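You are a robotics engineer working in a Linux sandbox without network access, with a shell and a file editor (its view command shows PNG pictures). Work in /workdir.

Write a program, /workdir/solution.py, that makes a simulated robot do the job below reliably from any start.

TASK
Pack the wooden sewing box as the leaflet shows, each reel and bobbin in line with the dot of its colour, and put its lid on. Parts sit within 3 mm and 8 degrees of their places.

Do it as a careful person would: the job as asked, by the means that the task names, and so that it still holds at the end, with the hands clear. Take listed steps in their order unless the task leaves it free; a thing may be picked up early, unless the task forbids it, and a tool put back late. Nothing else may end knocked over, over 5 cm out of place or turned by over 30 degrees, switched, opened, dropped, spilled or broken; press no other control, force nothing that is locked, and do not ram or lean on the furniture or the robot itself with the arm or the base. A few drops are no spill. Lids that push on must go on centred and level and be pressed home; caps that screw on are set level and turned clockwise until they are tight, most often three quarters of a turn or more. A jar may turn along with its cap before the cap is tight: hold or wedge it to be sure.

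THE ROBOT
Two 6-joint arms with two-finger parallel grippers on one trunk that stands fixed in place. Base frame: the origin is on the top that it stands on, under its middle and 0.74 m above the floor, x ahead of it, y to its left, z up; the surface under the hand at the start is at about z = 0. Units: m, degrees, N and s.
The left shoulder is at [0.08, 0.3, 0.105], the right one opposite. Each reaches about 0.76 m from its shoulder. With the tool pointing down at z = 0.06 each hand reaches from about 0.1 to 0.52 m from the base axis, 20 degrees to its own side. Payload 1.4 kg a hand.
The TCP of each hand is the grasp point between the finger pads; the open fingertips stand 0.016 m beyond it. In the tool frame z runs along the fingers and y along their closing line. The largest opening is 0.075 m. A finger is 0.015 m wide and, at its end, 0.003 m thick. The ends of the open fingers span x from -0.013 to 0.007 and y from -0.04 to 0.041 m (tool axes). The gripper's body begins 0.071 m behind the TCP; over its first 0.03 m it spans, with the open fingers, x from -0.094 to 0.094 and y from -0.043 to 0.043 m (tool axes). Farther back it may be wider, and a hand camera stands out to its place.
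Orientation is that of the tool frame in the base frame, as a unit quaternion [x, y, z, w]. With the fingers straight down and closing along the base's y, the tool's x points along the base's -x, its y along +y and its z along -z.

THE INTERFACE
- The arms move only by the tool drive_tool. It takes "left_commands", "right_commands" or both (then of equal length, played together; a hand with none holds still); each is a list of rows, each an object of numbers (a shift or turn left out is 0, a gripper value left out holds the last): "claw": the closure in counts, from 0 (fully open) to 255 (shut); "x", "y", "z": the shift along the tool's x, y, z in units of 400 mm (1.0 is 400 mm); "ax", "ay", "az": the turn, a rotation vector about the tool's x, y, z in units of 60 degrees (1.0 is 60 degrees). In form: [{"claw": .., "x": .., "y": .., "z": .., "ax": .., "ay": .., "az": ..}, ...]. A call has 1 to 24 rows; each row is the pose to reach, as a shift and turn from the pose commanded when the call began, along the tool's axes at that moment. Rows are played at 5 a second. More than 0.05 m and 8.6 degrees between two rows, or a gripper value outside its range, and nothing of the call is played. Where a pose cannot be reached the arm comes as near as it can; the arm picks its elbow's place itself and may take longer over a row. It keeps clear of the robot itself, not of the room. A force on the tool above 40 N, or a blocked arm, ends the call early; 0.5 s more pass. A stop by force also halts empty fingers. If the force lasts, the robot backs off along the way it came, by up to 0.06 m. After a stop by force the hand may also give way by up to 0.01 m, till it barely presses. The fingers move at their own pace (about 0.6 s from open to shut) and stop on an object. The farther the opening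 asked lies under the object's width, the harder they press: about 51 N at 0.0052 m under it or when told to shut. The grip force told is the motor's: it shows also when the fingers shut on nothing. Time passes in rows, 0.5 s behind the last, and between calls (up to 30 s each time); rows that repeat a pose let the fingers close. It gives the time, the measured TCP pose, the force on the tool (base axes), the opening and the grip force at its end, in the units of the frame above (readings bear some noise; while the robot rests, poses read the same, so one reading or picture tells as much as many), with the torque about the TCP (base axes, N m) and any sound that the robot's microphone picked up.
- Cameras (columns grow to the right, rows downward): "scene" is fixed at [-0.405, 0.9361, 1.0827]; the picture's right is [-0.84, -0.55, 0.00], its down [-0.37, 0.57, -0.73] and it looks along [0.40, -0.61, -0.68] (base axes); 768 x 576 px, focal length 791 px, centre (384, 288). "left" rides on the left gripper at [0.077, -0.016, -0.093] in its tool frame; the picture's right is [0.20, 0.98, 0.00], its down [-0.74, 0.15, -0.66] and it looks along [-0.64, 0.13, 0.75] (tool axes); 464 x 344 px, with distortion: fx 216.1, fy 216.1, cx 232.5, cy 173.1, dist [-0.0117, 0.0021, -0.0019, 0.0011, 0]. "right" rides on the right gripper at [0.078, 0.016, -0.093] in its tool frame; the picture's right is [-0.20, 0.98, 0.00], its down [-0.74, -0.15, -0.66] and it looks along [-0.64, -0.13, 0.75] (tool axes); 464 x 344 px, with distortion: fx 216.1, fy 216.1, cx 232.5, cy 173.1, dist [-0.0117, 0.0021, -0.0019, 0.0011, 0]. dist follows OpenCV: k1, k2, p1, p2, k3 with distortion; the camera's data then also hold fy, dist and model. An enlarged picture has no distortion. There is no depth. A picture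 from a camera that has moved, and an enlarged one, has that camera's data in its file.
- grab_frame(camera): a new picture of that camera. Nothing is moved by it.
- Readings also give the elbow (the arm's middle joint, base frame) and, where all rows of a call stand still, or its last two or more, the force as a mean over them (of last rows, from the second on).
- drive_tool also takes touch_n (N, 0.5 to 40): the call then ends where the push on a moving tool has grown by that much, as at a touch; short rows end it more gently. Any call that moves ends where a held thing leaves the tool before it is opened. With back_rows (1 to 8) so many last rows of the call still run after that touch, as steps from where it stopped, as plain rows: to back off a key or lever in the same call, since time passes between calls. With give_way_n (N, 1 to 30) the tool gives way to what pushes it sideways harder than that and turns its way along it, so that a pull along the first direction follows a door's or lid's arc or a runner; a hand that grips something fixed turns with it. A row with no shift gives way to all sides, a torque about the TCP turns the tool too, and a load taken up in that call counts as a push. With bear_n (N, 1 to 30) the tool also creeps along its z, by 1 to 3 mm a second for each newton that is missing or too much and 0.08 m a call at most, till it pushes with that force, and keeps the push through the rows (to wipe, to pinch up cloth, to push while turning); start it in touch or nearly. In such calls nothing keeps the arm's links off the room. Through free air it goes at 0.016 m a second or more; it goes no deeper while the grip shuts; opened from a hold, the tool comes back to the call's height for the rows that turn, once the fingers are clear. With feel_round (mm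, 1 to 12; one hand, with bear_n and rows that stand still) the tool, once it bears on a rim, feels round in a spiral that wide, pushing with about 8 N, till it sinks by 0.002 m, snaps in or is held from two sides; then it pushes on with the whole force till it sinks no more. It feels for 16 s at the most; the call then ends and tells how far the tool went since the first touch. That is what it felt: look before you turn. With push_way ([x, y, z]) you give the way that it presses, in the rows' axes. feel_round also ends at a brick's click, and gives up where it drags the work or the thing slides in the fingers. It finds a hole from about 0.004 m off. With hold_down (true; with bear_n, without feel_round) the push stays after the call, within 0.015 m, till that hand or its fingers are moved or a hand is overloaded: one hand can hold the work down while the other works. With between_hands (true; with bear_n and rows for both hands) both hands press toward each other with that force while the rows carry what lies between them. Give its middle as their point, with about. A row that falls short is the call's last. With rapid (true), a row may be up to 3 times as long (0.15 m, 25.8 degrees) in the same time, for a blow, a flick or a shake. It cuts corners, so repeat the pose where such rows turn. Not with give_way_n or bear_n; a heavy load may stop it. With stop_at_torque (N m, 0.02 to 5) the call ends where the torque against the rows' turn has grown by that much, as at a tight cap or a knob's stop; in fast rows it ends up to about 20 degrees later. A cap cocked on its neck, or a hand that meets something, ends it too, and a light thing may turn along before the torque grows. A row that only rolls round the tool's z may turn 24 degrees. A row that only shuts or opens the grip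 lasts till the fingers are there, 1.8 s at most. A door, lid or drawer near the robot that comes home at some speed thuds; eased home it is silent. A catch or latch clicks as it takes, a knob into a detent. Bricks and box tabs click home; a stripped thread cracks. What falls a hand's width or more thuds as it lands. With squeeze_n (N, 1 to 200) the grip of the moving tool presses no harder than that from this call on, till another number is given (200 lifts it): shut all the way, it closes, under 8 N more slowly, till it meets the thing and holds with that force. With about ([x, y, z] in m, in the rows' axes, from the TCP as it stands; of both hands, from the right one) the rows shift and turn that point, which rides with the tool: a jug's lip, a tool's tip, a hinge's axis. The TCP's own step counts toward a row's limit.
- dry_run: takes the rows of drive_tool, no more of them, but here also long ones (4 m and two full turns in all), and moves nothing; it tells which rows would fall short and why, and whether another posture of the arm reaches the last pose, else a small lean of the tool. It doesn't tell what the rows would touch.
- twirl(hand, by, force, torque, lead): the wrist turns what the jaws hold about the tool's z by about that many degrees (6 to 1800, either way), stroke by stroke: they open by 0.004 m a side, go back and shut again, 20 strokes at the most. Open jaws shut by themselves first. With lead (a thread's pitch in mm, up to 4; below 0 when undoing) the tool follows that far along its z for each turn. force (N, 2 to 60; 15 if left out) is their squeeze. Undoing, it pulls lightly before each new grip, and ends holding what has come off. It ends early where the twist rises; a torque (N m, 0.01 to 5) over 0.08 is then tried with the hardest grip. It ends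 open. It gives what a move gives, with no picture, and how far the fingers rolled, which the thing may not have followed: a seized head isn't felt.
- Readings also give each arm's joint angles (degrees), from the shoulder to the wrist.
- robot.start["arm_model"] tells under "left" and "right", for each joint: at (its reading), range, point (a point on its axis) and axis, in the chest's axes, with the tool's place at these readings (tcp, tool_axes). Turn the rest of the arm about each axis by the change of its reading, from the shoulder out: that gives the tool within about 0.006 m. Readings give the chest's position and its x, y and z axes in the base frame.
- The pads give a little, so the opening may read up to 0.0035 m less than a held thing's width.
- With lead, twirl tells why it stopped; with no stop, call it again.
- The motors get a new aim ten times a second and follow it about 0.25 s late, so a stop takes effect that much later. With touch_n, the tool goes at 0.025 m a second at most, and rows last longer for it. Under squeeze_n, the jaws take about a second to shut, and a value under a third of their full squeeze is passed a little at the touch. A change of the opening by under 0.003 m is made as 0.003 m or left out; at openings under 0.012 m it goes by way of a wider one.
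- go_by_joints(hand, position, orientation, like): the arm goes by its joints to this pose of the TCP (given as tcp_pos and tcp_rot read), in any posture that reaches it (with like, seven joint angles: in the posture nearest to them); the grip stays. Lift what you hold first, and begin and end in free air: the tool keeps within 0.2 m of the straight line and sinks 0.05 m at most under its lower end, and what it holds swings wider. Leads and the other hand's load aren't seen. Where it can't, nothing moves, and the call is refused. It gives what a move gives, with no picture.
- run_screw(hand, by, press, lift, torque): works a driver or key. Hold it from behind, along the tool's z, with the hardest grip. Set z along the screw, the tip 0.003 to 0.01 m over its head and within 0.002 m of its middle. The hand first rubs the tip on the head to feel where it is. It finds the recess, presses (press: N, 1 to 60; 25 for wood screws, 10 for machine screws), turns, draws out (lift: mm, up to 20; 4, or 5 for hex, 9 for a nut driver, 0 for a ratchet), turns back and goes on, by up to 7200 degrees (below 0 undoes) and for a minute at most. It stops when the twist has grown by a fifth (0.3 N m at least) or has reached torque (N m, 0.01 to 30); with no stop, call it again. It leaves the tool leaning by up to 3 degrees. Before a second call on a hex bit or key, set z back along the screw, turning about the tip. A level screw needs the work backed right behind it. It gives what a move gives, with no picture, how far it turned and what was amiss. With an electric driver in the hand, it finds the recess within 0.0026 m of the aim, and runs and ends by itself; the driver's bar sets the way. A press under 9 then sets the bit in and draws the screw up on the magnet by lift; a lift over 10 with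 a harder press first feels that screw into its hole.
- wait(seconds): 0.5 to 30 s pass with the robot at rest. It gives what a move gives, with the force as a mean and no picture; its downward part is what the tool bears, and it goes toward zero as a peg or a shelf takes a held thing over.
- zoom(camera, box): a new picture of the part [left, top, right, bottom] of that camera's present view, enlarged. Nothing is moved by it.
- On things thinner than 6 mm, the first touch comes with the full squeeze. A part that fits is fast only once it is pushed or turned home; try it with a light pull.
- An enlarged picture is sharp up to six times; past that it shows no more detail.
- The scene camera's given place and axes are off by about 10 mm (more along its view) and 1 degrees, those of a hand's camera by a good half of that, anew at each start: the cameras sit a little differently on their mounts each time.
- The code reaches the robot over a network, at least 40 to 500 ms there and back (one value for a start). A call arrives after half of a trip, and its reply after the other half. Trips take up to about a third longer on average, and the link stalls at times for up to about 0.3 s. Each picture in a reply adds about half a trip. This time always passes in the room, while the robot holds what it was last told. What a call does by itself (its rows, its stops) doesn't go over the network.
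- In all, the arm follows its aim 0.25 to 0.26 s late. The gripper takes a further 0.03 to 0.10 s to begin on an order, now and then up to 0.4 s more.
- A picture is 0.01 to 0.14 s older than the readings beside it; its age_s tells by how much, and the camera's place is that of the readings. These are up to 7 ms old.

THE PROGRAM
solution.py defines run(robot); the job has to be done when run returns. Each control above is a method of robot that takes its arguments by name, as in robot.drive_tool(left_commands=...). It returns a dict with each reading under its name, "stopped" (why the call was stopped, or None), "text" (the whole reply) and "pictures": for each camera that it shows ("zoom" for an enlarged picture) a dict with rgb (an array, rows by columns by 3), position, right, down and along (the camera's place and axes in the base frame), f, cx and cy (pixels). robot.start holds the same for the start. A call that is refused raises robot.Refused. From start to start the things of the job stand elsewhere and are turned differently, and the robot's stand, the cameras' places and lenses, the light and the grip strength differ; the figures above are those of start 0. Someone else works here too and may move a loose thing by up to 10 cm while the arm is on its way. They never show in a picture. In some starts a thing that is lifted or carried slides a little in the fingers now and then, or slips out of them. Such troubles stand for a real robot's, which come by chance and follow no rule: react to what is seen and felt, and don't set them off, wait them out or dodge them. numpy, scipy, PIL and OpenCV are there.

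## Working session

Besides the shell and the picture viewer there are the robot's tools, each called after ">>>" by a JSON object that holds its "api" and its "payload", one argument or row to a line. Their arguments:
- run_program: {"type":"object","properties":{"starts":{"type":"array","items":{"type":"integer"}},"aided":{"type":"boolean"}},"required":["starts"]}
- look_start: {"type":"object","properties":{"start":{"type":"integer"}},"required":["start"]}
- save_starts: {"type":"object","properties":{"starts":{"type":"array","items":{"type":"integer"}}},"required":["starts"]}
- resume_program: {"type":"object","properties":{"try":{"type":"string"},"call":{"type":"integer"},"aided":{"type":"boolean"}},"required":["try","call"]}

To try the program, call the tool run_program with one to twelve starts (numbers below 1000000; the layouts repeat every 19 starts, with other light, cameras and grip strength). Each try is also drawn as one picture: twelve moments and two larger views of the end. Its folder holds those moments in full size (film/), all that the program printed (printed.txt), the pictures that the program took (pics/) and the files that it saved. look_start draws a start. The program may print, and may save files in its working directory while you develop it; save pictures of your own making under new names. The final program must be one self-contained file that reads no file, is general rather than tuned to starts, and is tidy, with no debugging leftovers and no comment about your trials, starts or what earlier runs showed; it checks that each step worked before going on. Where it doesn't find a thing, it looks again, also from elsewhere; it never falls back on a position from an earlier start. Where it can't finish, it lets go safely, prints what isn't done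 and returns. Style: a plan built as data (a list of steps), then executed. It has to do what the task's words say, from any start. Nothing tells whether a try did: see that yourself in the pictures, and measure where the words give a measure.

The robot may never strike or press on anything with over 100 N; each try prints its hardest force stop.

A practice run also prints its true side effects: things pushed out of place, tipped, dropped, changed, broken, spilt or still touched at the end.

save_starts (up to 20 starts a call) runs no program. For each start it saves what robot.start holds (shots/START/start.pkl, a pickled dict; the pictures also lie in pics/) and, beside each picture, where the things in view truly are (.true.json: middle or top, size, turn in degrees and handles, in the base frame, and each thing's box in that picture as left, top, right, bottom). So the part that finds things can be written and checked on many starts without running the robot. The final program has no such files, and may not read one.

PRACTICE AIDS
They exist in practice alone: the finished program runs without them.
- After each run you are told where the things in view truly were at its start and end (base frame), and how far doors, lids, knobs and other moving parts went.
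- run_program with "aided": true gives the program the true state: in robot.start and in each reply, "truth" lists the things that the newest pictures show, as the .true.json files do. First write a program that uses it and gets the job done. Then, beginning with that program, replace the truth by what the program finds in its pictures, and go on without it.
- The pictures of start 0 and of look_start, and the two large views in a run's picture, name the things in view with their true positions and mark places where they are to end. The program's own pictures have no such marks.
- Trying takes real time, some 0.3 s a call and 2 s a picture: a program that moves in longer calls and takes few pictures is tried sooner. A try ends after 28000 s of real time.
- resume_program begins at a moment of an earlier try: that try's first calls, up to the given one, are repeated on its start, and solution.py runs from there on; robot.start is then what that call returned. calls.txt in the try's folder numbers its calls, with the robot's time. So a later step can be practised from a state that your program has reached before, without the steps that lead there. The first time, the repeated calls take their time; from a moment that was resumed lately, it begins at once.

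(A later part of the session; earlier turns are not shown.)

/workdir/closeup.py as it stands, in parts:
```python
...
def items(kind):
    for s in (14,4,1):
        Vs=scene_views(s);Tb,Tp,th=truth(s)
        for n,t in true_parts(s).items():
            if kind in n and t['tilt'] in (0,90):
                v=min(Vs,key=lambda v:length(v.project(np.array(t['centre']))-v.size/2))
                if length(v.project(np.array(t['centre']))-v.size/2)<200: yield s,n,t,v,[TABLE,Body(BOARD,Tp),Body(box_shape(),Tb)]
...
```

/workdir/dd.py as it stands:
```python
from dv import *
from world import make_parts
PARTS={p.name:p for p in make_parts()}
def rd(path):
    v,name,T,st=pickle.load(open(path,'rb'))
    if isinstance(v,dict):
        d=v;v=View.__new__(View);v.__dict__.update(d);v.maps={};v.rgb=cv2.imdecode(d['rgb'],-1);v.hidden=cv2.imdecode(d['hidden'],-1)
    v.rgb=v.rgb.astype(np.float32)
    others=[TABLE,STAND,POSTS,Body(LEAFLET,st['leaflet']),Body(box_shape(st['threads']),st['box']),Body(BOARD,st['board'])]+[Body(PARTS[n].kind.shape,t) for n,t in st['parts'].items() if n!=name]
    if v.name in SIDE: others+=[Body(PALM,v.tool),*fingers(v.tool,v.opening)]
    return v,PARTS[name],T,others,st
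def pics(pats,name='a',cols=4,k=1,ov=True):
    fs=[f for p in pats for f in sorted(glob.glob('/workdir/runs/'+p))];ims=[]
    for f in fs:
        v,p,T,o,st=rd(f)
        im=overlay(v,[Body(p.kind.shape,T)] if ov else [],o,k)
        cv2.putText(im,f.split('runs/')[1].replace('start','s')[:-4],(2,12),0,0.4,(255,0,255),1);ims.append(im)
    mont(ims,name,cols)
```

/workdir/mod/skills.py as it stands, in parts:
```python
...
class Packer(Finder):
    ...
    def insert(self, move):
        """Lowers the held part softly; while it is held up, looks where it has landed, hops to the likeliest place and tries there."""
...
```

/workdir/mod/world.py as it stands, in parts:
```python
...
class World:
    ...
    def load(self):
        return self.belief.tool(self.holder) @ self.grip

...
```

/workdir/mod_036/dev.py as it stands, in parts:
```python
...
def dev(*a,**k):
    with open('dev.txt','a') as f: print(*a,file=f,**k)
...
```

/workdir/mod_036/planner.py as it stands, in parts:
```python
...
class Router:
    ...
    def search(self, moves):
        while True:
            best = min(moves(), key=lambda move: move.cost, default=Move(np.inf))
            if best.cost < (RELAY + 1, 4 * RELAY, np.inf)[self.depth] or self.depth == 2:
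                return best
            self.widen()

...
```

View /workdir/v/a.png

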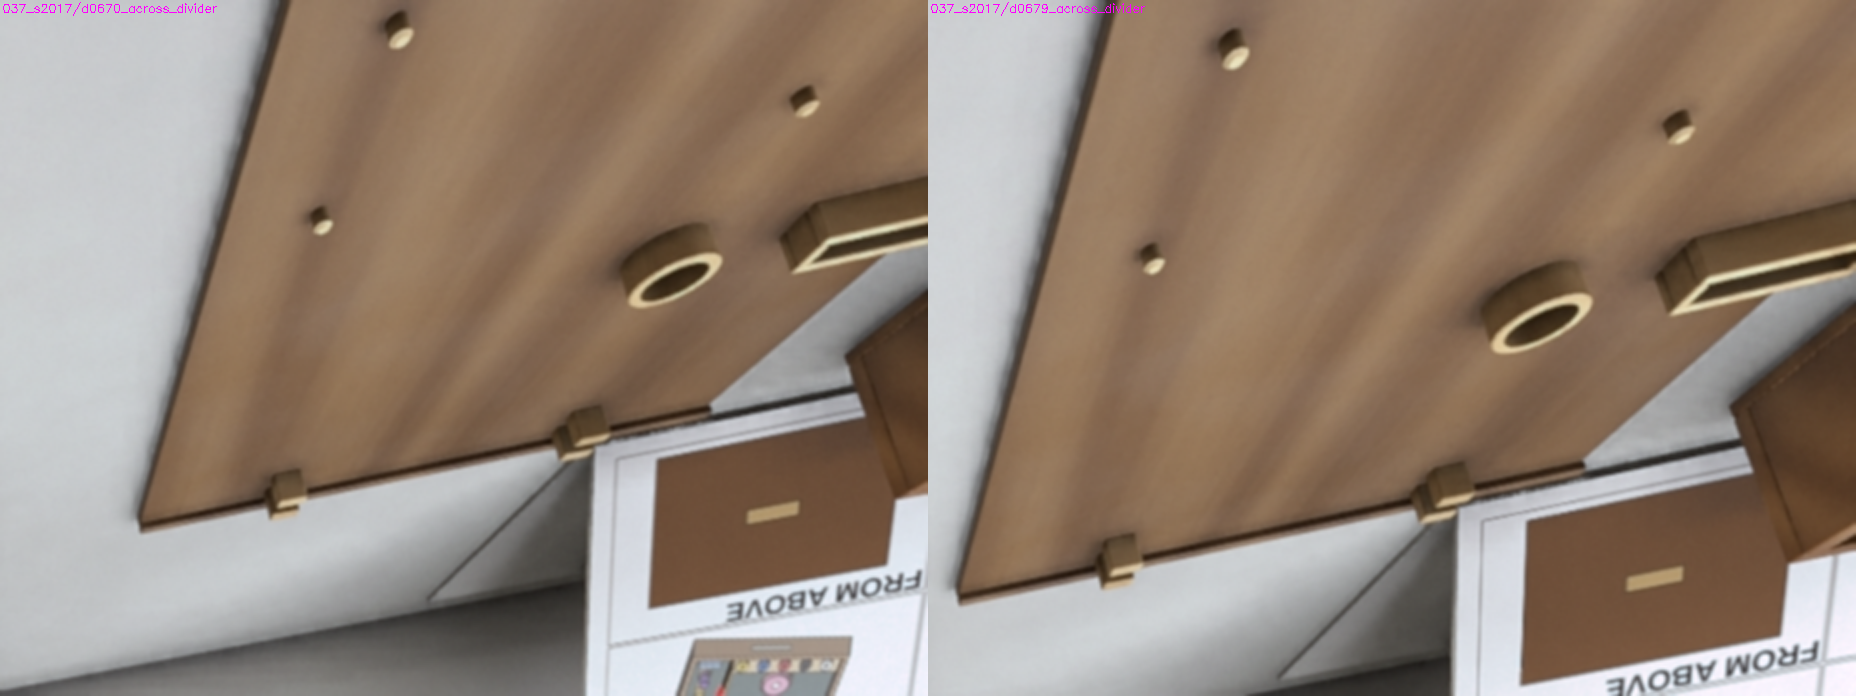

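```bash
cd /workdir && export OMP_NUM_THREADS=1 && cut -c1-190 runs/037_start2017/dev.txt | sed -n 45,100p; grep -c DRY runs/037_start2017/dev.txt; grep -v DRY runs/036_start2017/dev.txt | awk '/^red bobbin 409/{f=1} /^tape/{f=0} f' | cut -c1-190;  grep -v DRY runs/036_start2017/dev.txt | tail -48 | cut -c1-190
```

```text
    0.69/0.72 0.80/0.97 seen 1.00 seat red bobbin [0.2 0.9 4.7] tilt 10.2 TRUE [-0.1  1.4  5.1] t13
    0.82/0.93 0.83/0.93 seen 0.99 seat blue bobbin [0.  0.1 0.2] tilt 0.1 TRUE [-0.1  1.4  0.1] t1
    0.60/0.93 0.59/0.94 seen 0.98 seat yellow bobbin [ 0.2  0.3 -0.1] tilt 0.1 TRUE [-0.   1.4  0.1] t1
    0.82/0.77 0.80/0.77 seen 1.00 seat tape measure [ 0.1  0.1 -0.3] tilt 1.1 TRUE [-0.1  0.1 -0.6] t0
    0.61/1.00 0.63/1.00 seen 0.85 seat pincushion [0.6 0.3 0.6] tilt 0.3 TRUE [-0.5  0.6 -0.9] t0
    0.90/0.79 0.88/0.79 seen 1.00 seat thimble [0.4 0.3 0.2] tilt 0.4 TRUE [-0.6  0.8 -0.6] t0
    0.63/0.90 0.51/0.90 seen 0.95 seat chalk [-0.3  0.2 -0.7] tilt 0.6 TRUE [-1.6  1.6 -0.5] t0
    0.70/0.66 0.89/0.97 seen 0.89 seat needle tube [ 2.4 -2.   7.6] tilt 19.3 TRUE [-0.6  0.6 -0.6] t0
    0.91/0.99 0.91/0.99 seen 0.85 seat divider [-0.1  0.3 -0.2] tilt 0.3 
    0.69/0.79 0.74/1.00 seen 1.00 seat red bobbin [0.4 2.2 2.8] tilt 11.4 TRUE [-0.2  1.4  5.1] t13
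    0.57/0.81 0.57/0.84 seen 0.28 seat needle tube [-0.2  0.3 -0.2] tilt 0.6 TRUE [-0.6  0.6 -0.6] t0
    0.62/0.93 0.60/0.95 seen 0.99 seat red bobbin [ 0.   0.1 -0.1] tilt 0.4 TRUE [-0.2  1.4  5.1] t13
    0.54/0.68 0.58/0.86 seen 0.70 seat needle tube [1.1 0.1 0.3] tilt 1.8 TRUE [-0.6  0.6 -0.6] t0
lid 705 1248 1137
    0.86/0.86 0.86/0.87 seen 0.40 study [-1.7  3.8  0.5] tilt 0.4 
  take left cost 0.3 room 99.5 above 0.5
  down [1.8 1.7 1.1] [-0.1  0.2 -0.1 -0.5 -0.  -0. ]
  grip 17.7 18.0 [ 0.7 -0.8  0.8]
    0.92/0.75 0.92/0.76 seen 0.42 load [-1.1  0.3  0.3] [-0.5  0.1  0.3] 
  put cost 0.2 room 98.0 True [389.7 235.6  62. ]
    0.90/0.82 0.86/0.73 seen 0.42 load [-0.6 -0.1 -0.2] [-0.  -0.1 -0.1] 
    0.83/0.84 0.83/0.85 seen 0.42 load [-0.7 -0.2 -0.1] [-0.   0.  -0.1] 
  hover [0. 0. 0.] [ 0.8  0.  -0.1] 2.0
  dip [ 5.1  3.6 -0. ] 3.8 [-1.9  0.6 -2.3]
  levelled [ 0.8 -1.2 -0.3] -1.6 -0.7 [-1.8  0.5 -2. ]
  in -2.0 lag 0.1 [ 2.5 -0.3 -0.5] -1.4 [-0.7  0.4 -3.3]
  pressed 12 [-0.1 -2.3 -4. ] [-1.2  0.8  9.4]
  after -1.3
  pressed 19 [-0.3 -1.3 -5.3] [-0.3  2.  15.6]
  after -1.7
    0.86/0.83 0.86/0.84 seen 0.40 seat lid [ 0.1 -0.7 -0.8] tilt 0.1 
    0.74/0.60 0.72/0.82 seen 1.00 lid [ 1.8 -1.6 -1.6] [ 0.2 -0.3 -0.1]
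END [] 743 1318.3 1247
0
red bobbin 409 720 732
  hunt red bobbin [ 118.4 -171.1    6.1] 0.86
  closer 0.95/0.73 seen 1.00
  found red bobbin [ 118.4 -171.2    6. ] [ 0. -0.  1.]
TROUBLE the left arm fell short 427
  landmark 0.87
red bobbin 428 756 758
  no way
    0.95/0.66 0.95/0.67 seen 1.00 study [-2.8 -3.4  2.7] tilt 0.8 TRUE [ 1.2  4.9 -2.6] t0
  take left cost 5.0 room 15.2 above 2.8
  down [ 0.3  0.6 -0.7] [ 0.  -0.2 -0.1  0.  -0.1 -0. ]
  grip 19.5 20.0 [-0.4  1.6  0.5]
    0.87/0.71 0.86/0.73 seen 0.99 load [-0.9  0.1  0.8] [-0.1 -1.1  0. ] TRUE [ 1.5  5.1 -3.9] t0
  put cost 3.2 room 3.2 True [335.3 268.4  32.1]
    box 0.87    0.86/0.72 0.86/0.72 seen 0.99 load [-0.1  0.   0.1] [ 0.  -0.2 -0. ] TRUE [ 0.1  0.7 -0.5] t0
    box 0.81    0.88/0.66 0.88/0.67 seen 0.99 load [-0.1  0.   0.1] [ 0.  -0.3 -0. ] TRUE [ 0.3  0.3 -0.9] t0
  hover [0. 0. 0.] [-0.5 -0.7  0.1] 2.5
  in 4.2 lag 3.4 [-0.1 -0.4  0. ] 7.6 [ 0.2 -0.7  1. ]
  pressed 12 [-1.4  1.7 -2.6] [ 0.5 -0.9 13.1]
  after 0.3
    0.93/0.73 0.93/0.72 seen 0.97 seat red bobbin [-0.5  0.5  0.4] tilt 0.2 TRUE [-0.4  1.   0.1] t0
    0.61/0.84 0.57/0.92 seen 1.00 seat red reel [0.  0.2 0.2] tilt 0.9 TRUE [ 0.9 -0.6 -0.6] t0
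    0.64/0.80 0.62/0.90 seen 1.00 seat blue reel [0.1 0.4 0.1] tilt 0.9 TRUE [-0.1 -0.7 -0.6] t0
    0.89/0.67 0.77/0.93 seen 1.00 seat yellow reel [-0.8 -0.5  1.3] tilt 4.4 TRUE [-0.1 -0.7 -0.6] t0
    0.51/0.89 0.41/0.96 seen 0.98 seat white bobbin [0.  0.2 0.3] tilt 0.7 TRUE [0.7 0.1 0.1] t1
    0.53/0.97 0.54/0.97 seen 0.98 seat black bobbin [ 0.2  0.1 -0.1] tilt 0.0 TRUE [0.7 0.1 0.1] t1
    0.76/0.97 0.73/0.95 seen 0.99 seat red bobbin [-0.4  0.5 -0. ] tilt 0.4 TRUE [-0.3  1.   0.1] t0
    0.80/0.94 0.79/0.95 seen 0.98 seat blue bobbin [ 0.1  0.2 -0.1] tilt 0.1 TRUE [-0.2 -0.   0.1] t1
    0.63/0.93 0.62/0.93 seen 0.98 seat yellow bobbin [ 0.2  0.4 -0.1] tilt 0.1 TRUE [-0.2  0.9  0.1] t1
    0.81/0.77 0.81/0.74 seen 1.00 seat tape measure [-0.1  0.8 -0.1] tilt 0.7 TRUE [-0.2  0.2 -0.6] t0
    0.64/0.97 0.66/0.93 seen 0.53 seat pincushion [0.2 0.1 0.2] tilt 0.3 TRUE [-0.2  0.1 -0.9] t0
    0.87/0.79 0.86/0.79 seen 1.00 seat thimble [0.6 0.6 0. ] tilt 0.5 TRUE [-0.3  0.5 -0.6] t0
    0.61/0.91 0.62/0.91 seen 0.88 seat chalk [-0.   0.4 -0.7] tilt 0.2 TRUE [-0.4  0.2 -0.5] t0
    0.76/0.76 0.85/1.00 seen 0.91 seat needle tube [ 2.2 -1.6  8.4] tilt 20.6 TRUE [-0.4  0.3 -0.6] t0
    0.86/1.00 0.81/1.00 seen 0.90 seat divider [-0.2  0.4 -0.5] tilt 0.6 
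    0.72/0.76 0.79/0.88 seen 0.71 seat needle tube [ 2.1 -1.5  2.3] tilt 8.6 TRUE [-0.3  0.2 -0.6] t0
    0.00/0.00 0.00/0.00 seen 0.02 seat needle tube [0. 0. 0.] tilt 0.0 TRUE [-0.3  0.2 -0.6] t0
    0.74/0.85 0.74/0.83 seen 0.92 seat needle tube [-0.3  0.4  1.1] tilt 0.3 TRUE [-0.3  0.2 -0.6] t0
lid 1183 2121 3353
    0.83/0.86 0.83/0.86 seen 0.44 study [-1.9  3.4  1.1] tilt 0.4 
  take left cost 0.3 room 99.5 above 1.1
  down [-0.7 -0.1 -4.7] [-0.4  1.  -1.2  1.2  0.6 -0.2]
  grip 17.7 18.0 [0.1 0.  1. ]
TROUBLE the left hand does not come free 1193
  landmark 0.84
lid 1199 2148 3375
  rectangle scene 0.99 [313.1 562.2  -6.3]
  found lid [310.1 558.4  24.1] [0. 0. 1.]
    0.83/0.88 0.83/0.88 seen 0.45 study [-0.2  3.2  0.7] tilt 0.4 
  take left cost 0.3 room 99.5 above 0.7
  down [-0.9 -0.1 -3.1] [-0.3  0.3 -0.8  0.7  0.3 -0.2]
  grip 17.7 18.0 [ 0.3 -0.2  1.1]
    0.93/0.77 0.93/0.80 seen 0.42 load [-0.7  0.2 -0.2] [-0.3 -0.1 -0.2] 
  put cost 0.2 room 98.0 True [395.6 233.7  62. ]
    0.87/0.79 0.87/0.79 seen 0.42 load [ 0.4 -0.   0.2] [-0.1 -0.  -0. ] 
    0.85/0.78 0.85/0.79 seen 0.42 load [ 0.4 -0.   0.2] [-0.1 -0.1 -0.1] 
  hover [0. 0. 0.] [-0.2 -3.5  0.3] -1.3
  hover [0. 0. 0.] [-0.4 -2.6 -0. ] -2.2
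  hover [0. 0. 0.] [-1.  -3.   0.1] -2.6
  dip [ 1.  -1.  -0.1] 1.1 [-0.4  0.8  0.5]
  levelled [-0.1 -2.5 -0.2] -2.0 0.3 [-1.3  1.3 -0.1]
  in -2.0 lag -0.0 [ 0.4 -2.1 -0.2] 0.3 [-0.4  1.6  0.5]
  pressed 12 [-0.8 -1.1 -4.5] [-1.2  0.3 11.9]
  after 0.9
  pressed 19 [-1.3 -1.5 -6. ] [-0.5  0.7 18.3]
  after -0.1
    0.81/0.69 0.79/0.69 seen 0.46 seat lid [-2.   0.4 -1. ] tilt 0.1 
    0.83/0.75 0.83/0.76 seen 1.00 lid [-0.8  0.5 -0.2] [-0.1  0.5  0.1]
END [] 1241 2230.1 3490
```

```bash
cd /workdir && export OMP_NUM_THREADS=1 && python - <<'E'
import sys; sys.path.insert(0,'mod')
import glob,pickle,numpy as np
for run in ('036_start2017','037_start2017'):
  for f in sorted(glob.glob(f'runs/{run}/d0[67]*')):
    v=pickle.load(open(f,'rb'))[0]
    ts=[t for t in v['truth'] or () if 'bobbin' in t['name'] and abs(t['centre'][1]-0.268)<0.015]
    if ts and int(f.split('/d')[1][:4])<700: print(f[5:],ts[0]['centre'],ts[0]['tilt'],ts[0].get('yaw'))
E
python - <<'E'
import glob,re,numpy as np,collections
bad=collections.Counter();n=collections.Counter()
for f in sorted(glob.glob('/workdir/runs/0[23]*/dev.txt')):
    if int(f[14:17])<25: continue
    for l in open(f):
        m=re.search(r'seen ([\d.]+) seat ([a-z ]+) \[(.*?)\] tilt (\S+) TRUE \[(.*?)\] t(\d+)',l)
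        if m:
            off=np.array(m[3].split(),float);t=np.array(m[5].split(),float)
            ok=np.linalg.norm(off)<2.8 and float(m[4])<7
            n[m[2]]+=1
            if float(m[1])>0.3 and not ok and m[2]!='lid': bad[m[2]]+=1
            if abs(t[2])>1.5 or int(m[6])>4: print(f[14:-8],l.strip()[:150])
print({k:(bad[k],v) for k,v in n.items()})
E
```

```text
036_start2017/d0601_load_needle_tube.pkl [0.336, 0.267, 0.038] 0 -64.0
036_start2017/d0604_load_needle_tube.pkl [0.336, 0.267, 0.038] 0 -64.0
036_start2017/d0614_seat_needle_tube.pkl [0.336, 0.267, 0.038] 0 -64.0
036_start2017/d0620_study_divider.pkl [0.336, 0.267, 0.038] 0 -64.0
036_start2017/d0629_study_divider.pkl [0.336, 0.267, 0.038] 0 -64.0
036_start2017/d0636_study_divider.pkl [0.336, 0.267, 0.038] 0 -64.0
036_start2017/d0642_load_divider.pkl [0.336, 0.267, 0.038] 0 -64.0
036_start2017/d0647_load_divider.pkl [0.336, 0.267, 0.038] 0 -64.0
036_start2017/d0659_study_divider.pkl [0.336, 0.267, 0.038] 0 -64.0
036_start2017/d0665_load_divider.pkl [0.336, 0.267, 0.038] 0 -64.0
036_start2017/d0672_load_divider.pkl [0.336, 0.267, 0.038] 0 -64.0
036_start2017/d0680_load_divider.pkl [0.336, 0.267, 0.038] 0 -64.0
036_start2017/d0692_load_divider.pkl [0.336, 0.267, 0.038] 0 -64.0
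037_start2017/d0620_study_divider.pkl [0.336, 0.267, 0.043] 13 -63.0
037_start2017/d0629_study_divider.pkl [0.336, 0.267, 0.043] 13 -63.0
037_start2017/d0636_study_divider.pkl [0.336, 0.267, 0.043] 13 -63.0
037_start2017/d0642_load_divider.pkl [0.336, 0.267, 0.043] 13 -63.0
037_start2017/d0647_load_divider.pkl [0.336, 0.267, 0.043] 13 -63.0
037_start2017/d0659_study_divider.pkl [0.336, 0.267, 0.043] 13 -63.0
037_start2017/d0665_load_divider.pkl [0.336, 0.267, 0.043] 13 -63.0
037_start2017/d0670_across_divider.pkl [0.336, 0.267, 0.043] 13 -63.0
037_start2017/d0671_load_divider.pkl [0.336, 0.267, 0.043] 13 -63.0
037_start2017/d0679_across_divider.pkl [0.336, 0.267, 0.043] 13 -63.0
037_start2017/d0680_load_divider.pkl [0.336, 0.267, 0.043] 13 -63.0
037_start2017/d0696_seat_divider.pkl [0.336, 0.267, 0.043] 13 -63.0
037_start2017/d0699_all_white_reel.pkl [0.336, 0.267, 0.043] 13 -63.0
025_start5 0.91/0.80 0.92/0.82 seen 0.90 seat red reel [ 0.6 -0.1  0.1] tilt 0.6 TRUE [ 1.   0.  -0.6] t180
025_start5 0.39/0.97 0.41/0.97 seen 0.89 seat red reel [-0.3  0.2 -0.1] tilt 0.2 TRUE [ 0.4 -0.1 -0.6] t180
025_start6 0.96/0.78 0.96/0.80 seen 0.87 seat yellow reel [0.3 0.3 0.1] tilt 0.7 TRUE [ 0.6  0.9 -0.6] t180
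028_start191 0.68/0.60 0.60/0.61 seen 0.91 seat needle tube [-0.3 -0.9  0. ] tilt 0.4 TRUE [ 0.3 -0.3 -0.6] t180
028_start191 0.86/0.64 0.82/0.72 seen 0.66 seat needle tube [ 0.1 -0.8  0.4] tilt 1.0 TRUE [ 0.3  0.1 -0.6] t180
028_start196 0.92/0.78 0.92/0.80 seen 0.79 seat yellow reel [0.4 0.7 0.5] tilt 0.7 TRUE [ 0.4  0.7 -0.6] t180
034_start1004 0.95/0.78 0.96/0.76 seen 0.88 seat yellow reel [0.3 0.3 0.3] tilt 0.2 TRUE [ 0.5  0.1 -0.6] t180
034_start1004 0.46/0.00 0.46/0.00 seen 0.49 seat yellow reel [0. 0. 0.] tilt 0.0 TRUE [-0.3 -0.  -0.6] t180
034_start1004 0.31/0.53 0.35/0.67 seen 0.32 seat yellow reel [-0.8 -0.2  1.2] tilt 7.4 TRUE [-0.3 -0.  -0.6] t180
034_start1004 0.49/1.00 0.52/1.00 seen 1.00 seat yellow reel [0.1 0.2 0.1] tilt 0.6 TRUE [-0.3 -0.  -0.6] t180
034_start1008 0.67/0.70 0.67/0.68 seen 0.94 seat needle tube [-0.1 -0.4  0.4] tilt 0.4 TRUE [ 0.3 -0.3 -0.6] t180
034_start1008 0.62/0.54 0.58/0.77 seen 0.90 seat needle tube [ 1.5 -0.6  1.2] tilt 5.1 TRUE [ 0.3 -0.  -0.6] t180
034_start1021 0.93/0.83 0.93/0.83 seen 0.88 seat red reel [ 0.5 -0.   0.1] tilt 0.6 TRUE [ 0.5  0.1 -0.6] t180
034_start1021 0.70/0.91 0.61/0.88 seen 0.81 seat red reel [0.4 0.2 0.3] tilt 1.0 TRUE [ 0.8  0.4 -0.6] t180
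034_start1039 0.88/0.74 0.88/0.74 seen 1.00 seat yellow reel [-0.7 -0.5  0.5] tilt 0.3 TRUE [-0.7  0.4 -0.6] t180
036_start2015 0.59/0.72 0.54/0.74 seen 0.89 seat needle tube [-0.2 -0.4  0.2] tilt 0.5 TRUE [ 0.3 -0.7 -0.6] t180
036_start2015 0.66/0.78 0.67/0.70 seen 0.88 seat needle tube [ 0.1 -0.5  0.3] tilt 1.1 TRUE [ 0.3 -0.5 -0.6] t180
036_start2019 0.88/0.85 0.88/0.85 seen 0.86 seat red reel [ 0.7 -0.1  0.1] tilt 0.4 TRUE [ 0.9 -0.9 -0.6] t180
036_start2019 0.37/0.95 0.37/0.95 seen 0.91 seat red reel [-0.2  0.2  0.2] tilt 0.1 TRUE [ 1.4 -0.6 -0.6] t180
036_start2020 0.99/0.76 0.99/0.76 seen 0.88 seat yellow reel [0.5 0.  0.1] tilt 0.6 TRUE [ 0.4  0.7 -0.6] t180
036_start2020 0.54/1.00 0.55/1.00 seen 0.42 seat yellow reel [ 0.1 -0.2  0. ] tilt 0.2 TRUE [ 1.4  0.7 -0.6] t180
036_start2027 0.90/0.77 0.90/0.79 seen 0.86 seat yellow reel [0.6 0.3 0.4] tilt 0.7 TRUE [ 0.3  1.4 -0.6] t180
036_start2027 0.57/0.72 0.61/0.71 seen 0.80 seat yellow reel [-0.  -0.6 -0.3] tilt 2.3 TRUE [ 0.4  0.5 -0.6] t180
037_start2017 0.69/0.72 0.80/0.97 seen 1.00 seat red bobbin [0.2 0.9 4.7] tilt 10.2 TRUE [-0.1  1.4  5.1] t13
037_start2017 0.69/0.79 0.74/1.00 seen 1.00 seat red bobbin [0.4 2.2 2.8] tilt 11.4 TRUE [-0.2  1.4  5.1] t13
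037_start2017 0.62/0.93 0.60/0.95 seen 0.99 seat red bobbin [ 0.   0.1 -0.1] tilt 0.4 TRUE [-0.2  1.4  5.1] t13
{'yellow reel': (3, 52), 'black reel': (0, 47), 'blue reel': (0, 47), 'white reel': (2, 49), 'red reel': (0, 47), 'blue bobbin': (0, 51), 'yellow bobbin': (0, 51), 'white bobbin': (1, 49), 'black bobbin': (1, 51), 'red bobbin': (2, 52), 'tape measure': (0, 51), 'chalk': (1, 46), 'pincushion': (0, 44), 'thimble': (0, 43), 'needle tube': (3, 48), 'divider': (0, 1)}
```

```bash
cd /workdir && export OMP_NUM_THREADS=1 && ls runs/036_start2015/d*tube* runs/036_start2019/d*red_reel* | tr '\n' ' '; python -c "
from dd import *
import glob
g=lambda p,k:sorted(glob.glob('/workdir/runs/'+p))[k][14:]
pics([g('036_start2015/d*study*tube*',0),g('036_start2015/d*seat*tube*',0),g('036_start2019/d*seat*tube*',0),g('036_start2019/d*study*red_reel*',0),g('036_start2019/d*seat*red_reel*',0),g('036_start2015/d*seat*red_reel*',0)],cols=3,ov=False)
"
```

```text
runs/036_start2015/d0583_study_needle_tube.pkl runs/036_start2015/d0592_load_needle_tube.pkl runs/036_start2015/d0598_load_needle_tube.pkl runs/036_start2015/d0612_study_needle_tube.pkl runs/036_start2015/d0618_load_needle_tube.pkl runs/036_start2015/d0626_load_needle_tube.pkl runs/036_start2015/d0629_load_needle_tube.pkl runs/036_start2015/d0639_seat_needle_tube.pkl runs/036_start2019/d0167_study_red_reel.pkl runs/036_start2019/d0172_study_red_reel.pkl runs/036_start2019/d0179_load_red_reel.pkl runs/036_start2019/d0184_load_red_reel.pkl runs/036_start2019/d0197_study_red_reel.pkl runs/036_start2019/d0204_load_red_reel.pkl runs/036_start2019/d0209_load_red_reel.pkl runs/036_start2019/d0212_load_red_reel.pkl runs/036_start2019/d0223_seat_red_reel.pkl 
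```

View /workdir/v/a.png

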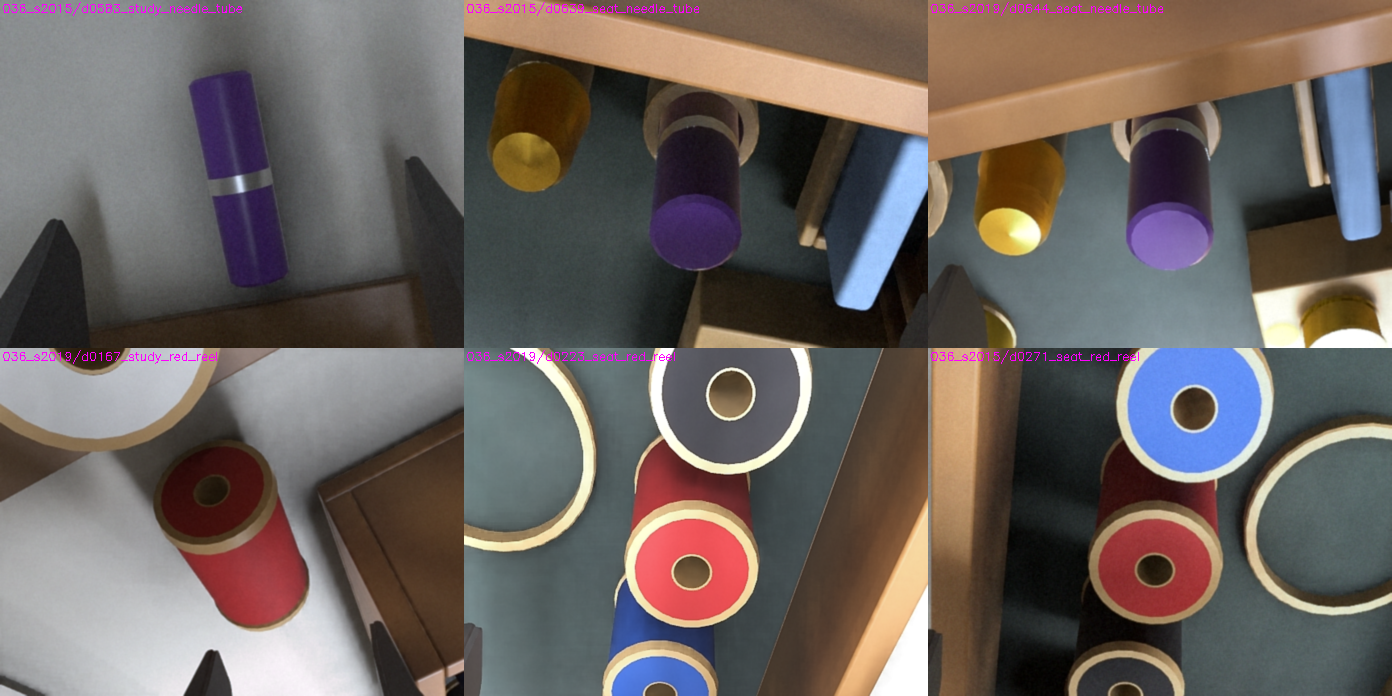

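```bash
cd /workdir && ls && wc -l mod/* && diff -r mod mod_036 | head -200
```

```text
__pycache__
b2.py
ba.py
ba2.py
bacu.py
balid.py
bench.py
boardfit.pkl
boxfit.pkl
boxfit2.pkl
boxm.py
build.py
bx.py
cal.py
closeup.py
colstats.py
dd.py
depth.py
dev.txt
dv.py
e1.py
e1.txt
e2.txt
ed.py
ev1.txt
ev2.txt
evalfind.py
evalplan.py
evdiv.py
evrect.py
evstand.py
evwb.py
ex.sh
fing.pkl
fingm.py
hull.py
lg.py
mod
mod_017
mod_019
mod_020
mod_022
mod_029
mod_034
mod_036
old
partm.py
pics
probe_feel.py
probe_survey.py
prof
resurvey.py
rs2.py
runs
shots
sm.py
solution.py
src
st.py
start0
statm.py
t.py
t1.py
t2.py
t3.py
truecam.pkl
v
      0 mod/__pycache__
    179 mod/arm.py
     92 mod/belief.py
     57 mod/dev.py
    139 mod/geometry.py
      6 mod/head.txt
    161 mod/job.py
    301 mod/planner.py
    284 mod/search.py
    233 mod/shapes.py
    400 mod/skills.py
    316 mod/vision.py
    236 mod/world.py
   2404 totalwc: mod/__pycache__: Is a directory
```

```bash
cd /workdir && cat mod/job.py
```

```text
from skills import *

# ---------------------------------------------------------------- the job

TRIES = 12


class Job(Packer):
    """Carries out the steps of the plan. due holds the parts that belong in the box by now, step by step."""

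    def __init__(self, robot):
        super().__init__(robot)
        self.due = []

    def effort(self, part):
        return 30 if part.lost else min(self.router(part, self.goal(part)).take(part.T).cost, 60)

    def pack(self, *names):
        """Packs some parts, the handiest first, after any earlier one that has come off its seat."""
        if names and (parts := [self.parts[name] for name in names]) not in self.due:
            self.due.append(parts)
        while loose := next(filter(None, ([part for part in step if not part.packed] for step in self.due)), None):
            if self.held:
                part = self.held
            else:
                part = loose[0] if len(loose) == 1 else min(loose, key=lambda p: self.effort(p) + 10 * max(p.tries - 2, 0))
            part.tries += 1
            dev(part.name, self.robot.n, round(self.robot.t), clock())
            if part.tries > TRIES:
                raise Hopeless(f'the {part.name} could not be packed')
            if not self.held:
                if part.lost:
                    self.hunt(part)
                try:
                    self.take(part, self.goal(part))
                except NoGrip:
                    self.take(self.blocker(part), None)
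            self.put(self.goal(self.held) if self.held in loose else None)
            keep(self, f'state{self.robot.n}')  # dev

    def blocker(self, part):
        """The neighbour without which a part could be gripped; if none can be moved, they are looked for afresh."""
        for other in self.neighbours(part, 0.1):
            if np.isfinite(self.router(part, self.goal(part), other).take(part.T).cost):
                dev('  blocker', other.name)
                if np.isfinite(self.router(other, None).take(other.T).cost):
                    return other
                other.lost = True
                self.hunt(other)
        part.lost = True
        raise Trouble(f'no grip fits the {part.name}')

    def check_box(self):
        """Looks over everything in the box, and packs again what is not on its seat."""
        self.pack()
        doubtful = [part for step in self.due for part in step]
        for side in (0, 0.9, -0.9):
            for view in self.glimpse(self.belief.place('box')[:3, 3], side, 0.2) if doubtful else ():
                self.things()
                dump(self, view, doubtful[0], doubtful[0].T, 'all')  # dev
                doubtful = [part for part in doubtful if not self.verdict(part, view)[0]]
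        for part in doubtful:
            for view in self.glimpse(part.body.centre, 0, 0.13):
                self.inspect(part, view.name)

    def check_lid(self):
        """Makes sure, with the hands away, that the lid is square on the box."""
        self.pack()
        lid = self.parts['lid']
        self.unblock(grid(around(lid.body.centre, 0.14)))
        self.things()
        view = self.close_up('scene', lid.body)
        sighting, _ = self.sight(view, lid, spread((1, 1, 0.3), (0.2, 0.2, 0.4)), spread((12, 12, 2), (1, 1, 4)))
        dev(' lid', (apply(sighting.T, LID.centre) - lid.body.centre) / MM, untwist(sighting.T @ inv(lid.T), lid.body.centre)[3:] / DEG)
        dump(self, view, lid, lid.T, 'shut')  # dev
        aside = np.cross(apply(sighting.T, LID.corners) - lid.body.corners, unit(lid.body.corners - view.eye))
        if sighting.score > 0.55 and length(aside).max() > 8 * MM:
            lid.packed, lid.T = False, sighting.T
            raise Trouble('the lid is not square on the box')

    def recover(self):
        """After a mishap: lifts the hand clear, letting go of a load that is stuck or gone, and looks for the box."""
        for arm in self.arms.values():
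            arm.sag = np.zeros(6)
        if self.held:
            arm = self.arms[self.holder]
            arm.grip(None)
            if arm.opening > max(self.width - 5 * MM, 2 * MM):
                with contextlib.suppress(Caught):
                    self.withdraw()
            if self.perch or arm.opening < max(self.width - 5 * MM, 2 * MM):
                self.things()
                arm.grip(opening_for(self.width, LET_GO))
                self.held.lost, self.held = True, None
        self.withdraw()
        if self.surveyed and not self.covered():
            self.refind_box()

    def rest(self):
        """Sets down what is still held, and takes the hands clear."""
        if self.held:
            self.put(None)
        self.withdraw()
        self.park(*SIDE)

    def carry_out(self, step):
        """Does a step, recovering from mishaps on the way; tells whether it got done."""
        for attempt in range(step.attempts):
            try:
                if attempt:
                    self.recover()
                step.action(self, *step.parts)
                return True
            except Trouble as trouble:
                print(f'{step.title}: {trouble}')
                dev('TROUBLE', trouble, self.robot.n)
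                if isinstance(trouble, Hopeless):
                    break
        return False


class Hopeless(Trouble):
    """Trying again has not helped."""


@dataclasses.dataclass
class Step:
    title: str
    action: callable
    parts: tuple = ()
    attempts: int = 20


PLAN = [
    Step('get ready', Job.wake, attempts=3),
    Step('find the box', Job.find_box, attempts=3),
    Step('find the parts', Job.find_parts, attempts=3),
    Step('put the reels on their pegs', Job.pack, tuple(f'{thread} reel' for thread in THREADS)),
    Step('put the bobbins on their pins', Job.pack, tuple(f'{thread} bobbin' for thread in THREADS)),
    Step('put the tape measure in its ring', Job.pack, ('tape measure',)),
    Step('put in the pincushion, the thimble and the chalk', Job.pack, ('pincushion', 'thimble', 'chalk')),
    Step('put in the needle tube', Job.pack, ('needle tube',)),
    Step('slide the divider in', Job.pack, ('divider',)),
    Step('check the packed box', Job.check_box),
    Step('put the lid on', Job.pack, ('lid',)),
    Step('check the lid', Job.check_lid),
]
FINISH = Step('take the hands clear', Job.rest, attempts=3)


def run(robot):
    robot = Counted(robot)  # dev
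    job, left = Job(robot), list(PLAN)
    left = resume(job, left)  # dev
    while left and job.carry_out(left[0]):
        left.pop(0)
        if job.surveyed: keep(job, f'state{robot.n}')  # dev
    if not job.carry_out(FINISH):
        left.append(FINISH)
    print('Not done: ' + '; '.join(step.title for step in left) if left else 'The sewing box is packed and its lid is on.')
    dev('END', [step.title for step in left], robot.n, robot.t, clock())
```

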